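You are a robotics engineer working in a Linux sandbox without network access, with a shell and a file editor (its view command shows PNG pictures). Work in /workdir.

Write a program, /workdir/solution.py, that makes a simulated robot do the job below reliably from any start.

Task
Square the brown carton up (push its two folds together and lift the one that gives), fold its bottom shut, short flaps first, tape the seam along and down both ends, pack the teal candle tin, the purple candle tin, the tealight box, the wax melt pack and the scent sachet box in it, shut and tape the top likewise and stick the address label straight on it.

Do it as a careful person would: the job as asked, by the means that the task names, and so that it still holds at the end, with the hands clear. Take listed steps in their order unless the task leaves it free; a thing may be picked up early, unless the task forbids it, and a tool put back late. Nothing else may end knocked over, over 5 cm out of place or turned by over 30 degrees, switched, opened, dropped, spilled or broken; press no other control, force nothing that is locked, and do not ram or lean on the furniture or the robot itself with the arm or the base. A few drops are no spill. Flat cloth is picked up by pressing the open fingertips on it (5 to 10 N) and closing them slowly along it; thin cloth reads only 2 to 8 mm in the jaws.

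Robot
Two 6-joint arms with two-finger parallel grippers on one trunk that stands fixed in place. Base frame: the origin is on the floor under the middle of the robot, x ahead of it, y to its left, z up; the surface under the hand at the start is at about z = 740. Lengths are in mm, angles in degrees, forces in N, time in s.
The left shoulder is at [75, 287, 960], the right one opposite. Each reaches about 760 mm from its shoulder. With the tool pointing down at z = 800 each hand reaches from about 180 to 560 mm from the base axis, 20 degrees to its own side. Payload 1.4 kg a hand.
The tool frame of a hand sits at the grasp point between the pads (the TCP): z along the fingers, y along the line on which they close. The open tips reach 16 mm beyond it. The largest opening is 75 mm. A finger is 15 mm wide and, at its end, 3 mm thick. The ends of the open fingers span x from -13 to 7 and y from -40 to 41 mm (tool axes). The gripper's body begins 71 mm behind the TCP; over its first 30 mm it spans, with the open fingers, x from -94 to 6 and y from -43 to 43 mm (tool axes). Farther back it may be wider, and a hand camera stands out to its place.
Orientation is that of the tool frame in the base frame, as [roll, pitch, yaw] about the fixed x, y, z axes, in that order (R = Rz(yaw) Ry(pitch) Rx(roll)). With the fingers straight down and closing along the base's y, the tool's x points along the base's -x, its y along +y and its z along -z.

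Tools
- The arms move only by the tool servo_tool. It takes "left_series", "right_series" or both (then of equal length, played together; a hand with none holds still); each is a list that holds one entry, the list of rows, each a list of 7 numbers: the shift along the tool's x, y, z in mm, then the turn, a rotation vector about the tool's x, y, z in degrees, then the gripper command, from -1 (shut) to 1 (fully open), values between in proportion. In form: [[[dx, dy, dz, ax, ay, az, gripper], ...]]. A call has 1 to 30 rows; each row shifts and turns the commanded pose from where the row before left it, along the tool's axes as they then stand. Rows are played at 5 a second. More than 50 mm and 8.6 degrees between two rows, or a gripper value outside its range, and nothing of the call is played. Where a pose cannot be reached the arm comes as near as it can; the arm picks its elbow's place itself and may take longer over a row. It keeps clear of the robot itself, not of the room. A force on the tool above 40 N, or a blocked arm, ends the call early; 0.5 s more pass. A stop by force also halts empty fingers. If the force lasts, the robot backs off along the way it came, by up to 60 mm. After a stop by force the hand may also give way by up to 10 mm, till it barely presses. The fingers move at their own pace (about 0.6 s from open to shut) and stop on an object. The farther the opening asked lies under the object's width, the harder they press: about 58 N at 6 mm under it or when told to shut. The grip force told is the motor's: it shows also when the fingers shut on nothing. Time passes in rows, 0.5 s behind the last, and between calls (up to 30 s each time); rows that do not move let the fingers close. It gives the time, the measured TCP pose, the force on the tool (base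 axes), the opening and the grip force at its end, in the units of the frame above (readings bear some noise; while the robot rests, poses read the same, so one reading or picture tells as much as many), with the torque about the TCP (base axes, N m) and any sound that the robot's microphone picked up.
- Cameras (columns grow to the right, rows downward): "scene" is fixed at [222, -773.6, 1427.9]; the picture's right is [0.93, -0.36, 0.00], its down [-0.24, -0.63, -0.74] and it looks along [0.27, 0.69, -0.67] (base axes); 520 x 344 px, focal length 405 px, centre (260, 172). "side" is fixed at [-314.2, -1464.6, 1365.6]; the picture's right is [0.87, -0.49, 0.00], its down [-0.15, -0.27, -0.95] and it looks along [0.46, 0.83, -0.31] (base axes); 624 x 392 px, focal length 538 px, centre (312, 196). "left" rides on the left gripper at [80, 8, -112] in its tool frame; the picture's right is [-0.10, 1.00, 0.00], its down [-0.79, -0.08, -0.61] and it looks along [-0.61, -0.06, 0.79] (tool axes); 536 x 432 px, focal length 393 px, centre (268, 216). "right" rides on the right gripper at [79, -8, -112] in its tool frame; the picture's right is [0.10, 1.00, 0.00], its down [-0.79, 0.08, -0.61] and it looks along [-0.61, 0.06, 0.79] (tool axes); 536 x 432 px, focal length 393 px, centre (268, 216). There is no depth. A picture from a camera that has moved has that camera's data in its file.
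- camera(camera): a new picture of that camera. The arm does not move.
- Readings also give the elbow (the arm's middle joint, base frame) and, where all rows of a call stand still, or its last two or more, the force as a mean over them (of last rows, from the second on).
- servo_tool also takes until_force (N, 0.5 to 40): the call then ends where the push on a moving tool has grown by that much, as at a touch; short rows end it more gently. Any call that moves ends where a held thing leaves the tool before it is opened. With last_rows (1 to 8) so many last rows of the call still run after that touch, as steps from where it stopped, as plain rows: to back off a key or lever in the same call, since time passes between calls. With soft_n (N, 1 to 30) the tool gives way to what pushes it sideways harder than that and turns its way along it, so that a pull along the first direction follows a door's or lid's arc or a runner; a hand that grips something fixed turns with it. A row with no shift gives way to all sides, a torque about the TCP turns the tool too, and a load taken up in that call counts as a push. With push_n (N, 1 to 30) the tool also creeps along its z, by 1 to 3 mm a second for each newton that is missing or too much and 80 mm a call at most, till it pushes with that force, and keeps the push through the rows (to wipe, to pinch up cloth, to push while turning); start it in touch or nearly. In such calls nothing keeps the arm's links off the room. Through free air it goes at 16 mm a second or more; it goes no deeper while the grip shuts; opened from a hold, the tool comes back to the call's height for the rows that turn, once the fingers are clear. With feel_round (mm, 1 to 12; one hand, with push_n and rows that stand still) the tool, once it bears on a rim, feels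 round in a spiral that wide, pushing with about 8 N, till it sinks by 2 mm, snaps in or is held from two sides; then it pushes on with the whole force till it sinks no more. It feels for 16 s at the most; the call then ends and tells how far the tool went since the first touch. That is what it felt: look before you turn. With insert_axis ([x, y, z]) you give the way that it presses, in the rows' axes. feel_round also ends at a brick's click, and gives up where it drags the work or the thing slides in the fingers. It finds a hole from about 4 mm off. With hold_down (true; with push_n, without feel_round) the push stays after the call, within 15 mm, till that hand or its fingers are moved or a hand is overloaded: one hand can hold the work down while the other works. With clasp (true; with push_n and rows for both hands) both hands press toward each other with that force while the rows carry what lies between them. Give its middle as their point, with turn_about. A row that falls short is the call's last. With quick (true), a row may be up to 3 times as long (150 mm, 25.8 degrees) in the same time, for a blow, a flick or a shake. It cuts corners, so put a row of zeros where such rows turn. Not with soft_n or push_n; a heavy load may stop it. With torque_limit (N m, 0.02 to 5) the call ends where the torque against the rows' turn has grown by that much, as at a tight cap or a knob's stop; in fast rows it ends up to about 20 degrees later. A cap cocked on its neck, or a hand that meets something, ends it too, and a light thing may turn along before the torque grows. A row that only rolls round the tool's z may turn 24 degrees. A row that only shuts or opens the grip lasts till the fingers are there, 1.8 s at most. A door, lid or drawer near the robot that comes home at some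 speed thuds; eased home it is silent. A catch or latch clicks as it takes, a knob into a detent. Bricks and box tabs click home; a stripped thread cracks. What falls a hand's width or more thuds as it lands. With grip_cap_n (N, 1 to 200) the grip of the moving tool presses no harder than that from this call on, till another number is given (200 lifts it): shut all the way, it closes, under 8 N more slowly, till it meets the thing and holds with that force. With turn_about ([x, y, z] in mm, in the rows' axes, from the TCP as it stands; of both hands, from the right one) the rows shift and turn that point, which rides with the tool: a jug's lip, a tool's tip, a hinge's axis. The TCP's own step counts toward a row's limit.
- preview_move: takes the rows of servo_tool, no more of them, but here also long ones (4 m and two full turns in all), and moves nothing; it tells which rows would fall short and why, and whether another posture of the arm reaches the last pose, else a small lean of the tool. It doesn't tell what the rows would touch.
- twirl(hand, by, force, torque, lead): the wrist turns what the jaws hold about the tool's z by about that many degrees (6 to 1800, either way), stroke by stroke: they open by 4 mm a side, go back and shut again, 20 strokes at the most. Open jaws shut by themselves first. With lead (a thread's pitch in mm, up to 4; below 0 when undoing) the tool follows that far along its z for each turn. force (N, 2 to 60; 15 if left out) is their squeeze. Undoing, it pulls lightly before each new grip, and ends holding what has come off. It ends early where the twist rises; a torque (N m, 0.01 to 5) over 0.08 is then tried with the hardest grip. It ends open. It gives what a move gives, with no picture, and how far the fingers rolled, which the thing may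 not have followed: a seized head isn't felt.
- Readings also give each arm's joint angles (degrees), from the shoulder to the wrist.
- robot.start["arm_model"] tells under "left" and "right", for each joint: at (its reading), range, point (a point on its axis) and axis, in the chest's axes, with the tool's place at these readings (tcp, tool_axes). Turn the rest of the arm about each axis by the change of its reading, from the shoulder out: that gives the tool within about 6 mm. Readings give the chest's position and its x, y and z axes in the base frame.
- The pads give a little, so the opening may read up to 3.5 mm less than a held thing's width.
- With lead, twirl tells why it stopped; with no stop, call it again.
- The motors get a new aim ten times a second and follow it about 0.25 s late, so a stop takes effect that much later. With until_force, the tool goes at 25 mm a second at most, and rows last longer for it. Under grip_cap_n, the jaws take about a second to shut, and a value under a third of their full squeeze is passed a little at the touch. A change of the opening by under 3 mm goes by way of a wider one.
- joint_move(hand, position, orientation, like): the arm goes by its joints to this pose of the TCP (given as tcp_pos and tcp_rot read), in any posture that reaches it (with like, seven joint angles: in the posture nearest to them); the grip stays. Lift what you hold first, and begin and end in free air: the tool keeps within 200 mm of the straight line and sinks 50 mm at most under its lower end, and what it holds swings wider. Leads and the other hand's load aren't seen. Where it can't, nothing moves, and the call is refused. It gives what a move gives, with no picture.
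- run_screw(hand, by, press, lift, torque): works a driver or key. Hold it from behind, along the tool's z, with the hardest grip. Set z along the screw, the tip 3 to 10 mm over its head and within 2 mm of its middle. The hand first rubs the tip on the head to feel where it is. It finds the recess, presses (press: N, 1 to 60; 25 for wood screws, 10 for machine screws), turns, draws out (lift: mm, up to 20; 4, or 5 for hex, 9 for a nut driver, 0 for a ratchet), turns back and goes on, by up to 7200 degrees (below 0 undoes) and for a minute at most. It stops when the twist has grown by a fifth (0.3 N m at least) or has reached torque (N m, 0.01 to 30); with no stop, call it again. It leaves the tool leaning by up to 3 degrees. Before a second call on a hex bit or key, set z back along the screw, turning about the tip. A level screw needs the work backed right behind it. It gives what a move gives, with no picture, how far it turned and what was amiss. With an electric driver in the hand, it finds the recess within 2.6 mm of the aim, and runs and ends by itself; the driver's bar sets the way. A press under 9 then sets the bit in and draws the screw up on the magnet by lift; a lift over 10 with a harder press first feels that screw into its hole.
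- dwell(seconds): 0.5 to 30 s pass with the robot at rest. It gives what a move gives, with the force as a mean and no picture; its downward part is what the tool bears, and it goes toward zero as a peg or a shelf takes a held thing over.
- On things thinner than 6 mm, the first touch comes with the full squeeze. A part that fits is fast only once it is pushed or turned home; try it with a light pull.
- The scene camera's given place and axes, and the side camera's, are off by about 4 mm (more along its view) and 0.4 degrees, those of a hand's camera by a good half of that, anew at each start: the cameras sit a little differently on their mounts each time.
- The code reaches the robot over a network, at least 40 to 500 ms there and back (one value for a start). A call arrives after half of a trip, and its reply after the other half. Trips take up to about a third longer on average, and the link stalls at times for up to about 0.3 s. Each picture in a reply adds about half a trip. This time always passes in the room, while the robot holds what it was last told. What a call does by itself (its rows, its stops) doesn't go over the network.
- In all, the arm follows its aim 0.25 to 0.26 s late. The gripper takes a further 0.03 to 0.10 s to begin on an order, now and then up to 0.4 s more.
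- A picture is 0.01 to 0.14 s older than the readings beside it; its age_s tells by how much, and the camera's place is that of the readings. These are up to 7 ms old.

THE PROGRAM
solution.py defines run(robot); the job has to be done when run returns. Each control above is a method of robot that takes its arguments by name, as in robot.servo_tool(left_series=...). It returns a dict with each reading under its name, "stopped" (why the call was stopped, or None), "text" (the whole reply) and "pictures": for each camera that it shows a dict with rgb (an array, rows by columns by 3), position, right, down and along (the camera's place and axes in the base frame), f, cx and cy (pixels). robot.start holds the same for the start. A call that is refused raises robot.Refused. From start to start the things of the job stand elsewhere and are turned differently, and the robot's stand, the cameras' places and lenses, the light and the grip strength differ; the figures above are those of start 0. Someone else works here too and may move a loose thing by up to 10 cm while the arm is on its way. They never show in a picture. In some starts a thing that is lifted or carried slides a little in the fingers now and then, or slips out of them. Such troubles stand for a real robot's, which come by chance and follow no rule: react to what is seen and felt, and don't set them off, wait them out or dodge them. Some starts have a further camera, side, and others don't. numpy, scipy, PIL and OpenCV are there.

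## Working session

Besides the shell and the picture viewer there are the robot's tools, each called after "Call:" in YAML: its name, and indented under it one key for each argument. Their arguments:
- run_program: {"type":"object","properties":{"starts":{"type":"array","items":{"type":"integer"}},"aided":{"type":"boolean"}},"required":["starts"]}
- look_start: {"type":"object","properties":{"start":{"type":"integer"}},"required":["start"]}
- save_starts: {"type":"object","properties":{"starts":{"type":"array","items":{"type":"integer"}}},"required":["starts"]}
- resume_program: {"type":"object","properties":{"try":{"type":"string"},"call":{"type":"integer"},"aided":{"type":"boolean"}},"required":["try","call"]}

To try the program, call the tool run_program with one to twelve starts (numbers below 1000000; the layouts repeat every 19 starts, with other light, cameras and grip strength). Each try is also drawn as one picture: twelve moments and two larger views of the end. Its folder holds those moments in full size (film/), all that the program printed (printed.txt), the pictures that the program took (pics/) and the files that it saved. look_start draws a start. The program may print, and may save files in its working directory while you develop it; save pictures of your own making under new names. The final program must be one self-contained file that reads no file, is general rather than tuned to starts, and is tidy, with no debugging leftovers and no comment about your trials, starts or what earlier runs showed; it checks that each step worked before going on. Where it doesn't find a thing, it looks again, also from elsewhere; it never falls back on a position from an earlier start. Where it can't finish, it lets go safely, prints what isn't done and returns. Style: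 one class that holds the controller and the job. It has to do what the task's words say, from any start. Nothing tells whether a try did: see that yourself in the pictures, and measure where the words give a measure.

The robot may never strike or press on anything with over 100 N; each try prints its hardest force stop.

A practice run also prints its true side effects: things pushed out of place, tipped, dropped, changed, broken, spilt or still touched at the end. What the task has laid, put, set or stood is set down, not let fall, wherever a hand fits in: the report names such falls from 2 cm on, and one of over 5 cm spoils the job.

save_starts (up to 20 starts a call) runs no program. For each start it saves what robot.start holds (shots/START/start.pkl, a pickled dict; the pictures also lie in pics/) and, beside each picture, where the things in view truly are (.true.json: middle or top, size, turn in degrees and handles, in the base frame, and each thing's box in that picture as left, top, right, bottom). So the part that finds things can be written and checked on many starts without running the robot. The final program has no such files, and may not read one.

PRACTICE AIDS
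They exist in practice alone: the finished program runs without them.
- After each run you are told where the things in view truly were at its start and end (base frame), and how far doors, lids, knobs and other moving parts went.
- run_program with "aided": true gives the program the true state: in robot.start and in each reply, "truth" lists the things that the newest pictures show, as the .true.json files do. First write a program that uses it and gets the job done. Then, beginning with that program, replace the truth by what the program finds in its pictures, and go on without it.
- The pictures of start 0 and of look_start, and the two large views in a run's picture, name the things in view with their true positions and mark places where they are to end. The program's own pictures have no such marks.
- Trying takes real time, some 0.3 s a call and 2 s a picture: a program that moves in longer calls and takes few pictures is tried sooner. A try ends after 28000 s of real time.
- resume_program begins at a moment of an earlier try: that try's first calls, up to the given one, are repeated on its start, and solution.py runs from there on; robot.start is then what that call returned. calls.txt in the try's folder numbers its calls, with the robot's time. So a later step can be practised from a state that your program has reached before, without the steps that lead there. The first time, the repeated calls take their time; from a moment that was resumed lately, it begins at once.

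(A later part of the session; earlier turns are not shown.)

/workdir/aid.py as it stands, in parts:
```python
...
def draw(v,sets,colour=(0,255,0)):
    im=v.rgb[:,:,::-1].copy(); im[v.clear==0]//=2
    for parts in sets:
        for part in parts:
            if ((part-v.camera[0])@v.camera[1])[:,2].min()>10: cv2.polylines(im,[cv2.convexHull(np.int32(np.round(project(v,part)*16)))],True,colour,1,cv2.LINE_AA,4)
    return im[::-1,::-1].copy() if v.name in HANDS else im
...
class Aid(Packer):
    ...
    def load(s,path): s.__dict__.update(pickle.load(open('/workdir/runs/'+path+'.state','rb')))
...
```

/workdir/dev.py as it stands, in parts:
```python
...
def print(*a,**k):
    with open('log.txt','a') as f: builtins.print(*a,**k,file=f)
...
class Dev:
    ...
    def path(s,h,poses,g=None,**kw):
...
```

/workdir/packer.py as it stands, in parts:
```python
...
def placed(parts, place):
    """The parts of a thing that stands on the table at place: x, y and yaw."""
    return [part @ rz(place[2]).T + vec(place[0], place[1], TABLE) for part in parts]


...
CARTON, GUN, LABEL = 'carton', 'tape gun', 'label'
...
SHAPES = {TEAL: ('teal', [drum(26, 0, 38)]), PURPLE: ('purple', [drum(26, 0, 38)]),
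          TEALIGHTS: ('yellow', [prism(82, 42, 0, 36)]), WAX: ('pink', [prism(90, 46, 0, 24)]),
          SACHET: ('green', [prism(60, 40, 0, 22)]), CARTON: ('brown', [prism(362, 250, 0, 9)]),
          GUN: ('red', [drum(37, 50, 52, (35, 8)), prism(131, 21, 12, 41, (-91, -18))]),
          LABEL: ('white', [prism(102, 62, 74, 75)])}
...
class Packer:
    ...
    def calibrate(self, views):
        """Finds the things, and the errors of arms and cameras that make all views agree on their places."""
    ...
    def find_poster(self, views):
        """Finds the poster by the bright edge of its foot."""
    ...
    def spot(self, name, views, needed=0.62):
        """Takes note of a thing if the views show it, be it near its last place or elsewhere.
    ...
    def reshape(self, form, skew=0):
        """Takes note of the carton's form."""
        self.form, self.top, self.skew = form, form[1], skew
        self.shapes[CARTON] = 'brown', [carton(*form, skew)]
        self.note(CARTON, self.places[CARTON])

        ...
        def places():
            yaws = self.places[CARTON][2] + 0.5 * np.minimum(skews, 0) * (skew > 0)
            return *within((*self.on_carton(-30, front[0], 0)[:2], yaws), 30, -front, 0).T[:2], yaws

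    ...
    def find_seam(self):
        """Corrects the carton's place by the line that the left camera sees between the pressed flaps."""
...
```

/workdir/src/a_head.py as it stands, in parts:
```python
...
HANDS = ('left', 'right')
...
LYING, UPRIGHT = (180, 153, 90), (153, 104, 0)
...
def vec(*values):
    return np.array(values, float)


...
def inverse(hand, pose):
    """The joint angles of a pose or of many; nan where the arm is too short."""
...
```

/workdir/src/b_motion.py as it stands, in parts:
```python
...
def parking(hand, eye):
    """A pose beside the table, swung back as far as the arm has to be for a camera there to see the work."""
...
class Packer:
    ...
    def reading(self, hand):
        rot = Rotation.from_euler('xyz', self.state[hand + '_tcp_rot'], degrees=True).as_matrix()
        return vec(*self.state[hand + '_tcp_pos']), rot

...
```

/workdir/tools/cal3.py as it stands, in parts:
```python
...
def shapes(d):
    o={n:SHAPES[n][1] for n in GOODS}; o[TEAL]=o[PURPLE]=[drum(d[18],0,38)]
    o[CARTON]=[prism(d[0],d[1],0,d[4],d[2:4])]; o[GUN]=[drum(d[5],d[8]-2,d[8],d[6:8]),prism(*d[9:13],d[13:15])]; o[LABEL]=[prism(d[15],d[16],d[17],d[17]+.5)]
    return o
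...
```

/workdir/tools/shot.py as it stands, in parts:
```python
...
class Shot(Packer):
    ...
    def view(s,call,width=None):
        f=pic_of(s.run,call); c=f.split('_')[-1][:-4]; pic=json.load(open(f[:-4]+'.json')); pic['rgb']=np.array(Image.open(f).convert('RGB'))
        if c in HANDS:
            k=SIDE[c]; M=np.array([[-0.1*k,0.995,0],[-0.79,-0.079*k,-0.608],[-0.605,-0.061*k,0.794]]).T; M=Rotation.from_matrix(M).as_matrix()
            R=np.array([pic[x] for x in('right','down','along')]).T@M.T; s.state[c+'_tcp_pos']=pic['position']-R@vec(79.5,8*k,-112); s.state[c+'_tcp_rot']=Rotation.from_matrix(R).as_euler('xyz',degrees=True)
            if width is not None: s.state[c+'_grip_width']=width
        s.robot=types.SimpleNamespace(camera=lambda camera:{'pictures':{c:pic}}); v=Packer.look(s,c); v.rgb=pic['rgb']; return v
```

View /workdir/view/a.png

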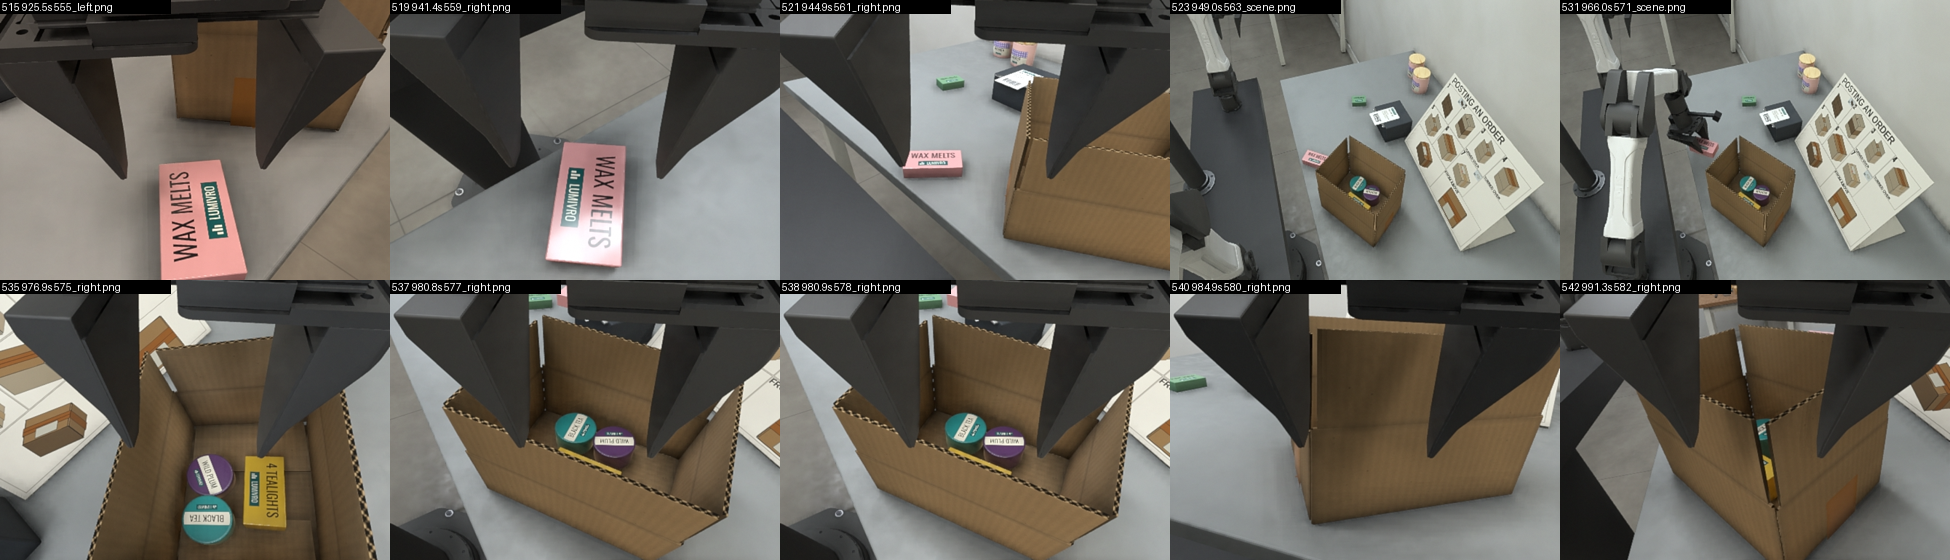

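View /workdir/view/c.png

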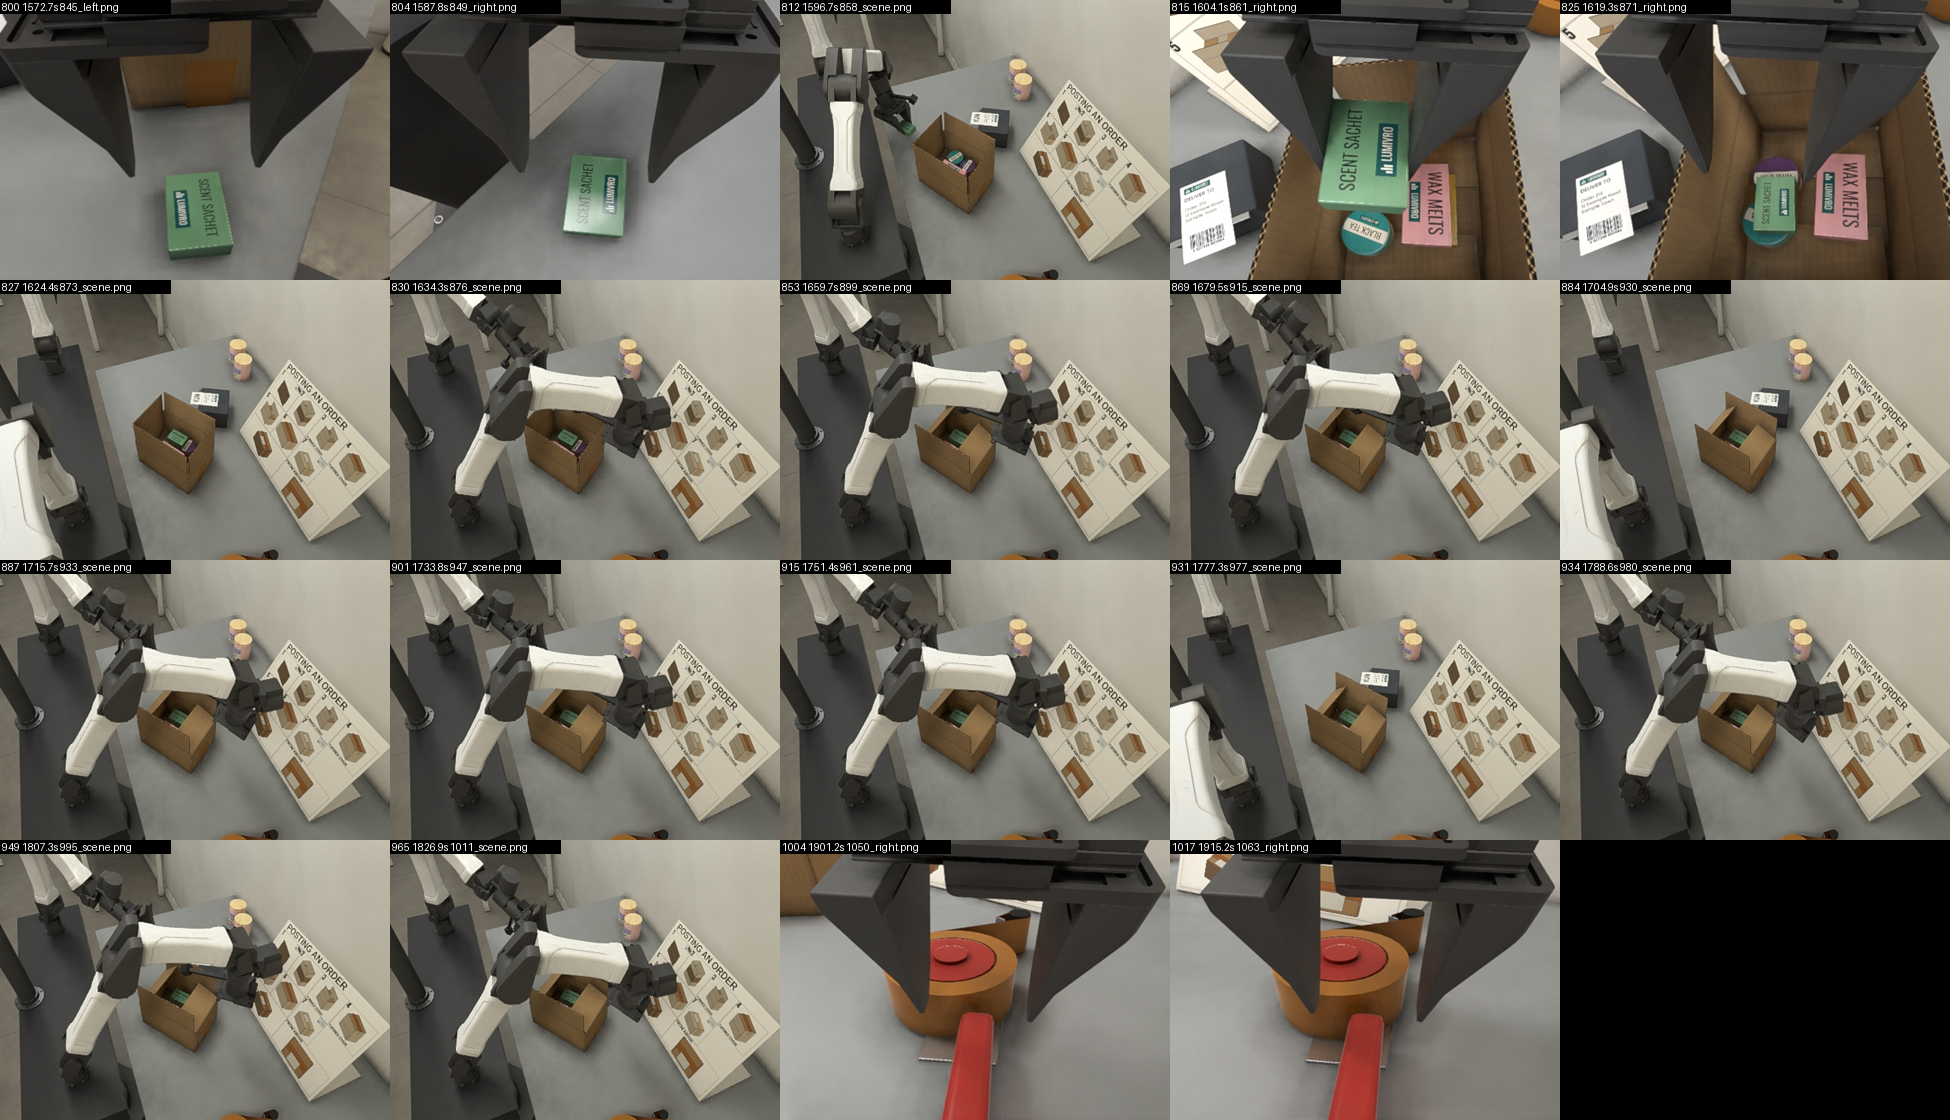

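```bash
cd /workdir; d(){ awk -v a=$2 -v b=$3 '$1>=a-1&&$1<=b{if(p)printf "%s:%.1f%s ",$1,$2-p,substr($4,1,1); p=$2} END{print ""}' runs/$1/calls.txt; }; d 116_start1008 828 915; d 116_start1008 963 1003; n=$(grep -n dwell runs/116_start1007/calls.txt | tr '\n' ' '); echo $n; cat > /tmp/v.py <<'E'
import sys; sys.path.insert(0,'/workdir/tools')
from shot import *
np.set_printoptions(precision=1,suppress=True)
def rebuild(run):
    p=Shot('115_start110/survey'); p.run=run; p.error={k:0*v for k,v in p.error.items()}; p.grey={}; p.places={}; p.quiet=True; p.shapes=dict(SHAPES)
    pic=json.load(open(f'/workdir/runs/{run}/pics/000_scene.json'))
    def park(h):
        pose=parking(h,pic['position']); p.state[h+'_tcp_pos']=pose[0]; p.state[h+'_tcp_rot']=Rotation.from_matrix(pose[1]).as_euler('xyz',degrees=True); p.state[h+'_grip_width']=75
        p.joints=lambda h:inverse(h,p.reading(h))
    calls=[int(l.split()[0]) for l in open(f'/workdir/runs/{run}/calls.txt') if l[0].isdigit() and 'camera' in l][:13]
    V=[]
    for c in calls:
        for h in HANDS: park(h)
        V.append(p.view(c))
    p.find_poster(V[:1]); p.calibrate(V)
    for h in HANDS: park(h)
    p.parkit=park
    return p
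if __name__=='__main__':
    p=rebuild('116_start1008'); print({k:v.round() for k,v in p.places.items()}); print(p.error)
    p.places[CARTON]=vec(400,-160,-56); p.reshape(UPRIGHT); out=[]
    import aid
    for c in (665,827,830,853,884,931):
        v=p.view(c); a=p.spot(CARTON,[v]); print(c,round(a,2),p.places[CARTON]); out.append(cv2.resize(aid.draw(v,[placed(p.shapes[CARTON][1],p.places[CARTON])])[80:300,100:420],(640,440)))
    cv2.imwrite('/workdir/view/a.png',np.vstack([np.hstack(out[:3]),np.hstack(out[3:])]))
    p=rebuild('116_start1005'); p.places[CARTON]=vec(438,-122,-54); p.reshape((153,177,50)); p.quiet=False
    for c in (275,289): a=p.spot(CARTON,[p.view(c)]); print(c,round(a,2),p.places[CARTON])
    v=p.view(296,50); p.look=lambda c:v; p.find_seam()
E
python3 /tmp/v.py; sed -n '1,/def take/p' src/d_goods.py; sed -n '/def follow/,/^    def [a-z_]*(/p' src/b_motion.py; grep -n "def standing_blocks" -A22 src/*.py
```

```text
828:4.6s 829:5.2s 830:0.1c 831:2.0s 832:1.0s 833:1.0s 834:0.9s 835:1.0s 836:0.9s 837:0.8s 838:1.1s 839:1.1s 840:0.8s 841:0.9s 842:1.0s 843:0.8s 844:0.9s 845:1.0s 846:1.0s 847:1.1s 848:3.6s 849:1.5s 850:0.8s 851:1.3s 852:0.8s 853:0.1c 854:2.0s 855:1.0s 856:1.0s 857:1.1s 858:1.0s 859:1.0s 860:1.1s 861:0.8s 862:1.1s 863:1.1s 864:3.8s 865:1.5s 866:0.9s 867:1.4s 868:0.9s 869:0.1c 870:1.9s 871:1.1s 872:1.0s 873:1.1s 874:1.1s 875:1.0s 876:1.0s 877:1.1s 878:0.9s 879:1.3s 880:3.6s 881:5.5s 882:0.8s 883:3.9s 884:0.1c 885:5.0s 886:5.6s 887:0.2c 888:1.9s 889:1.1s 890:1.0s 891:1.0s 892:1.1s 893:1.1s 894:1.0s 895:0.8s 896:1.8s 897:3.6s 898:1.9s 899:0.9s 900:0.8s 901:0.1c 902:2.0s 903:1.0s 904:1.0s 905:1.1s 906:1.0s 907:1.1s 908:1.0s 909:1.0s 910:1.1s 911:3.7s 912:1.7s 913:0.9s 914:0.8s 915:0.2c 
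963:0.9s 964:1.3s 965:0.2c 966:1.9s 967:1.0s 968:1.1s 969:1.0s 970:1.1s 971:1.0s 972:1.1s 973:0.9s 974:1.0s 975:1.1s 976:0.9s 977:1.0s 978:15.7d 979:1.4s 980:4.0s 981:3.1s 982:0.8s 983:1.8s 984:1.0s 985:1.2s 986:1.0s 987:0.8s 988:1.1s 989:0.8s 990:0.8s 991:1.1s 992:0.8s 993:0.8s 994:1.0s 995:1.1d 996:2.7s 997:3.4s 998:2.1s 999:5.5s 1000:0.9s 1001:3.4s 1002:0.9s 1003:3.8s 
170:170 250.2 s dwell 215:215 353.1 s dwell 233:233 384.6 s dwell 250:250 413.8 s dwell 763:763 1349.0 s dwell 781:781 1379.2 s dwell 807:807 1420.9 s dwell
{'teal candle tin': array([445.,  63.,  16.]), 'purple candle tin': array([595., 136.,  11.]), 'tealight box': array([357.,  67., -67.]), 'wax melt pack': array([268., 219.,  75.]), 'scent sachet box': array([478., 187.,  36.]), 'carton': array([ 423., -241.,  -68.]), 'tape gun': array([ 477., -562.,  -63.]), 'label': array([566., -13., -29.])}
{'left': array([-0.4,  0.2,  0. , -2.5, -0.2,  1.6,  0. ,  0. , -0.2, -1.1, -0.2,
       -2.1]), 'right': array([ 0.4, -0.7, -0.3, -4. ,  0.5, -0.4, -0.1,  0. , -0.6,  0.5,  1.2,
       -1. ]), 'scene': array([ 0.1,  0.3, -0.1,  1.3, -0.6,  0.9])}
665 0.98 [ 397.8 -168.2  -57.4]
827 0.98 [ 395.4 -168.3  -56.1]
830 0.73 [ 393.2 -171.5  -57.3]
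853 0 [ 393.2 -171.5  -57.3]
884 0.8 [ 401.5 -167.9  -55.3]
931 0.82 [ 403.3 -168.   -54.7]
275 0.88 [ 460.2 -134.2  -48.6]
289 0.9 [ 438.9 -119.7  -53.4]
seam -19.5 5.7 0.027 0.008

    # The goods

    def free_spot(self, hand, name, near):
        """The point nearest to another at which a hand can put a thing down outside the carton's zone, or None."""
        radius = self.radius(name)
        spots = points(*np.meshgrid(np.arange(self.front + radius + 5, self.behind, 10),
                                    np.arange(-600, self.left_edge - radius - 5, 10)), TABLE + 15).reshape(-1, 3)
        reach = np.linalg.norm(spots[:, :2] - (60, 300 * SIDE[hand]), axis=1)
        room = clearance(spots[:, None], radius, self.obstacles(name, 'table'))
        able = (reach > 230) & (reach < 570) & (room > 8) & (self.zone.query(spots[:, :2])[0] > radius + 10)
        cost = (np.linalg.norm(spots[:, :2] - near, axis=1) + 6 * np.maximum(30 - room, 0)
                + 3 * np.maximum(reach - 480, 0))
        return spots[able][cost[able].argmin(), :2] if able.any() else None

    def radius(self, name):
        return np.linalg.norm(self.shapes[name][1][0][:, :2], axis=1).max()

    def nearer(self, name):
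        return 'left' if self.places[name][1] > 0 else 'right'

    def reach(self, name):
        """How far a thing lies from the nearer shoulder."""
        return np.hypot(self.places[name][0] - 60, abs(self.places[name][1]) - 300)

    def size(self, name):
        return np.ptp(self.shapes[name][1][0], axis=0)

    def gripping(self, name, base, rot, pitch, offset):
        """The pose of a hand that holds one of the goods, which stands on this point and is turned like this."""
        tips = base + np.asarray(offset)[..., None] * rot[..., 0] + max(self.size(name)[2] - 24, 8) * rot[..., 2]
        return at_tip(tips, rot @ tool(0, pitch))

    def outline(self, name, *grip):
        """Balls at the corners of a held thing, in tool axes."""
        pos, rot = self.gripping(name, 0, np.eye(3), *grip)
        corners = self.shapes[name][1][0]
        corners = corners[::1 if len(corners) == 8 else 3]
        return np.column_stack([(corners - pos) @ rot, np.full(len(corners), 3)])

    def carrying(self, hand, name, goal=(), grip=None):
        """The maker of the paths, and its ranges, for taking one of the goods and putting it down at a goal.

        The goal has x, y and, if that matters, a yaw. The grip, if given, is a pitch and an offset.
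        """
        length, width, _ = self.size(name)
        planned = self.places[name], goal

        def make(pitch, offset, *yaws):
            poses = []
            for place, first, yaw in zip((self.places[name], goal), planned, yaws):
                if length > width + 1 and len(place) > 2:
                    yaw = yaw - wrap(yaw - first[2], 180) + wrap(place[2] - first[2], 180)
                pos, rot = self.gripping(name, points(*place[:2], TABLE + vec(70, 0)), rz(yaw), pitch, offset)
                back = 55 * np.tan(np.radians(pitch)) * vec(not poses, 0)
                poses.append((pos - back[..., None] * rz(yaw)[..., 0], np.broadcast_to(rot, pos.shape + (3,))))
            return {hand: tuple(np.concatenate(parts, 1) for parts in zip(*poses))}

        play = max((length - width) / 2, 0.1)
        ranges = [(value - 0.1, value, value + 0.1) for value in grip] if grip else [(-45, 5, 52), (-play, 0, play)]
        towards = [heading(vec(*place[:2]) - (60, 300 * SIDE[hand]))
                   for place in (self.places[name], goal) if len(place)]
        return make, ranges + [(toward - 150, toward, toward + 150) for toward in towards]

    def ease(self, hand, name, *purpose):
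        """The mark for carrying one of the goods."""
        return self.plan(*self.carrying(hand, name, *purpose), self.obstacles('table', name),
                         self.blocks['table'], min(self.size(name)[1] + 24, OPEN))[1]

    def take(self, hand, name, *purpose):
    def follow(self, paths, limit, press=0, beside=None):
        """Leads fingertips along poses against what resists them, with up to this force.

        With press, they bear down with that force instead of keeping their height. beside has aims for another hand.
        Returns their efforts at the poses that they got to.
        """
        ways = vec(1, 1, not press)
        efforts = []
        for k, goals in enumerate(zip(*paths.values())):
            for _ in range(3):
                aims = {hand: [pushing(hand, goal, capped(ways * self.effort(hand), limit) - press * UP)]
                        for hand, goal in zip(paths, goals)}
                stopped = self.play({**aims, **{hand: [path[k]] for hand, path in (beside or {}).items()}}, step=10)
                behind = max(np.linalg.norm(ways * (tip_of(goal) - self.tip(hand))) for hand, goal in zip(paths, goals))
                if stopped or behind < 5:
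                    break
            if stopped or behind > 25:
                break
            efforts.append([np.linalg.norm(self.effort(hand)) for hand in paths])
        return efforts

    def descend(self, hand, pose, height):
src/a_head.py:314:def standing_blocks(place, top, short=0.0, long=0.0):
src/a_head.py-315-    """The walls of a standing carton and its upper flaps, which are folded in by these angles."""
src/a_head.py-316-    blocks = []
src/a_head.py-317-    for side, out, half, angle, drop in ((0, HALF_LONG, HALF_WIDE, short, 4), (90, HALF_WIDE, HALF_LONG, long, 0)):
src/a_head.py-318-        for outward, folded in zip(rz([place[2] + side + 180, place[2] + side]),
src/a_head.py-319-                                   angle if isinstance(angle, tuple) else (angle, angle)):
src/a_head.py-320-            foot = within(place, 0, 0, 0) + out * outward[:, 0]
src/a_head.py-321-            height = top - drop
src/a_head.py-322-            flap = outward @ ry(-np.asarray(folded))
src/a_head.py-323-            blocks += [block(foot + UP * height / 2, outward, (2, half, height / 2)),
src/a_head.py-324-                       block(foot + UP * height + flap[..., 2] * FLAP / 2, flap, (2, half, FLAP / 2))]
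src/a_head.py-325-    return blocks
```

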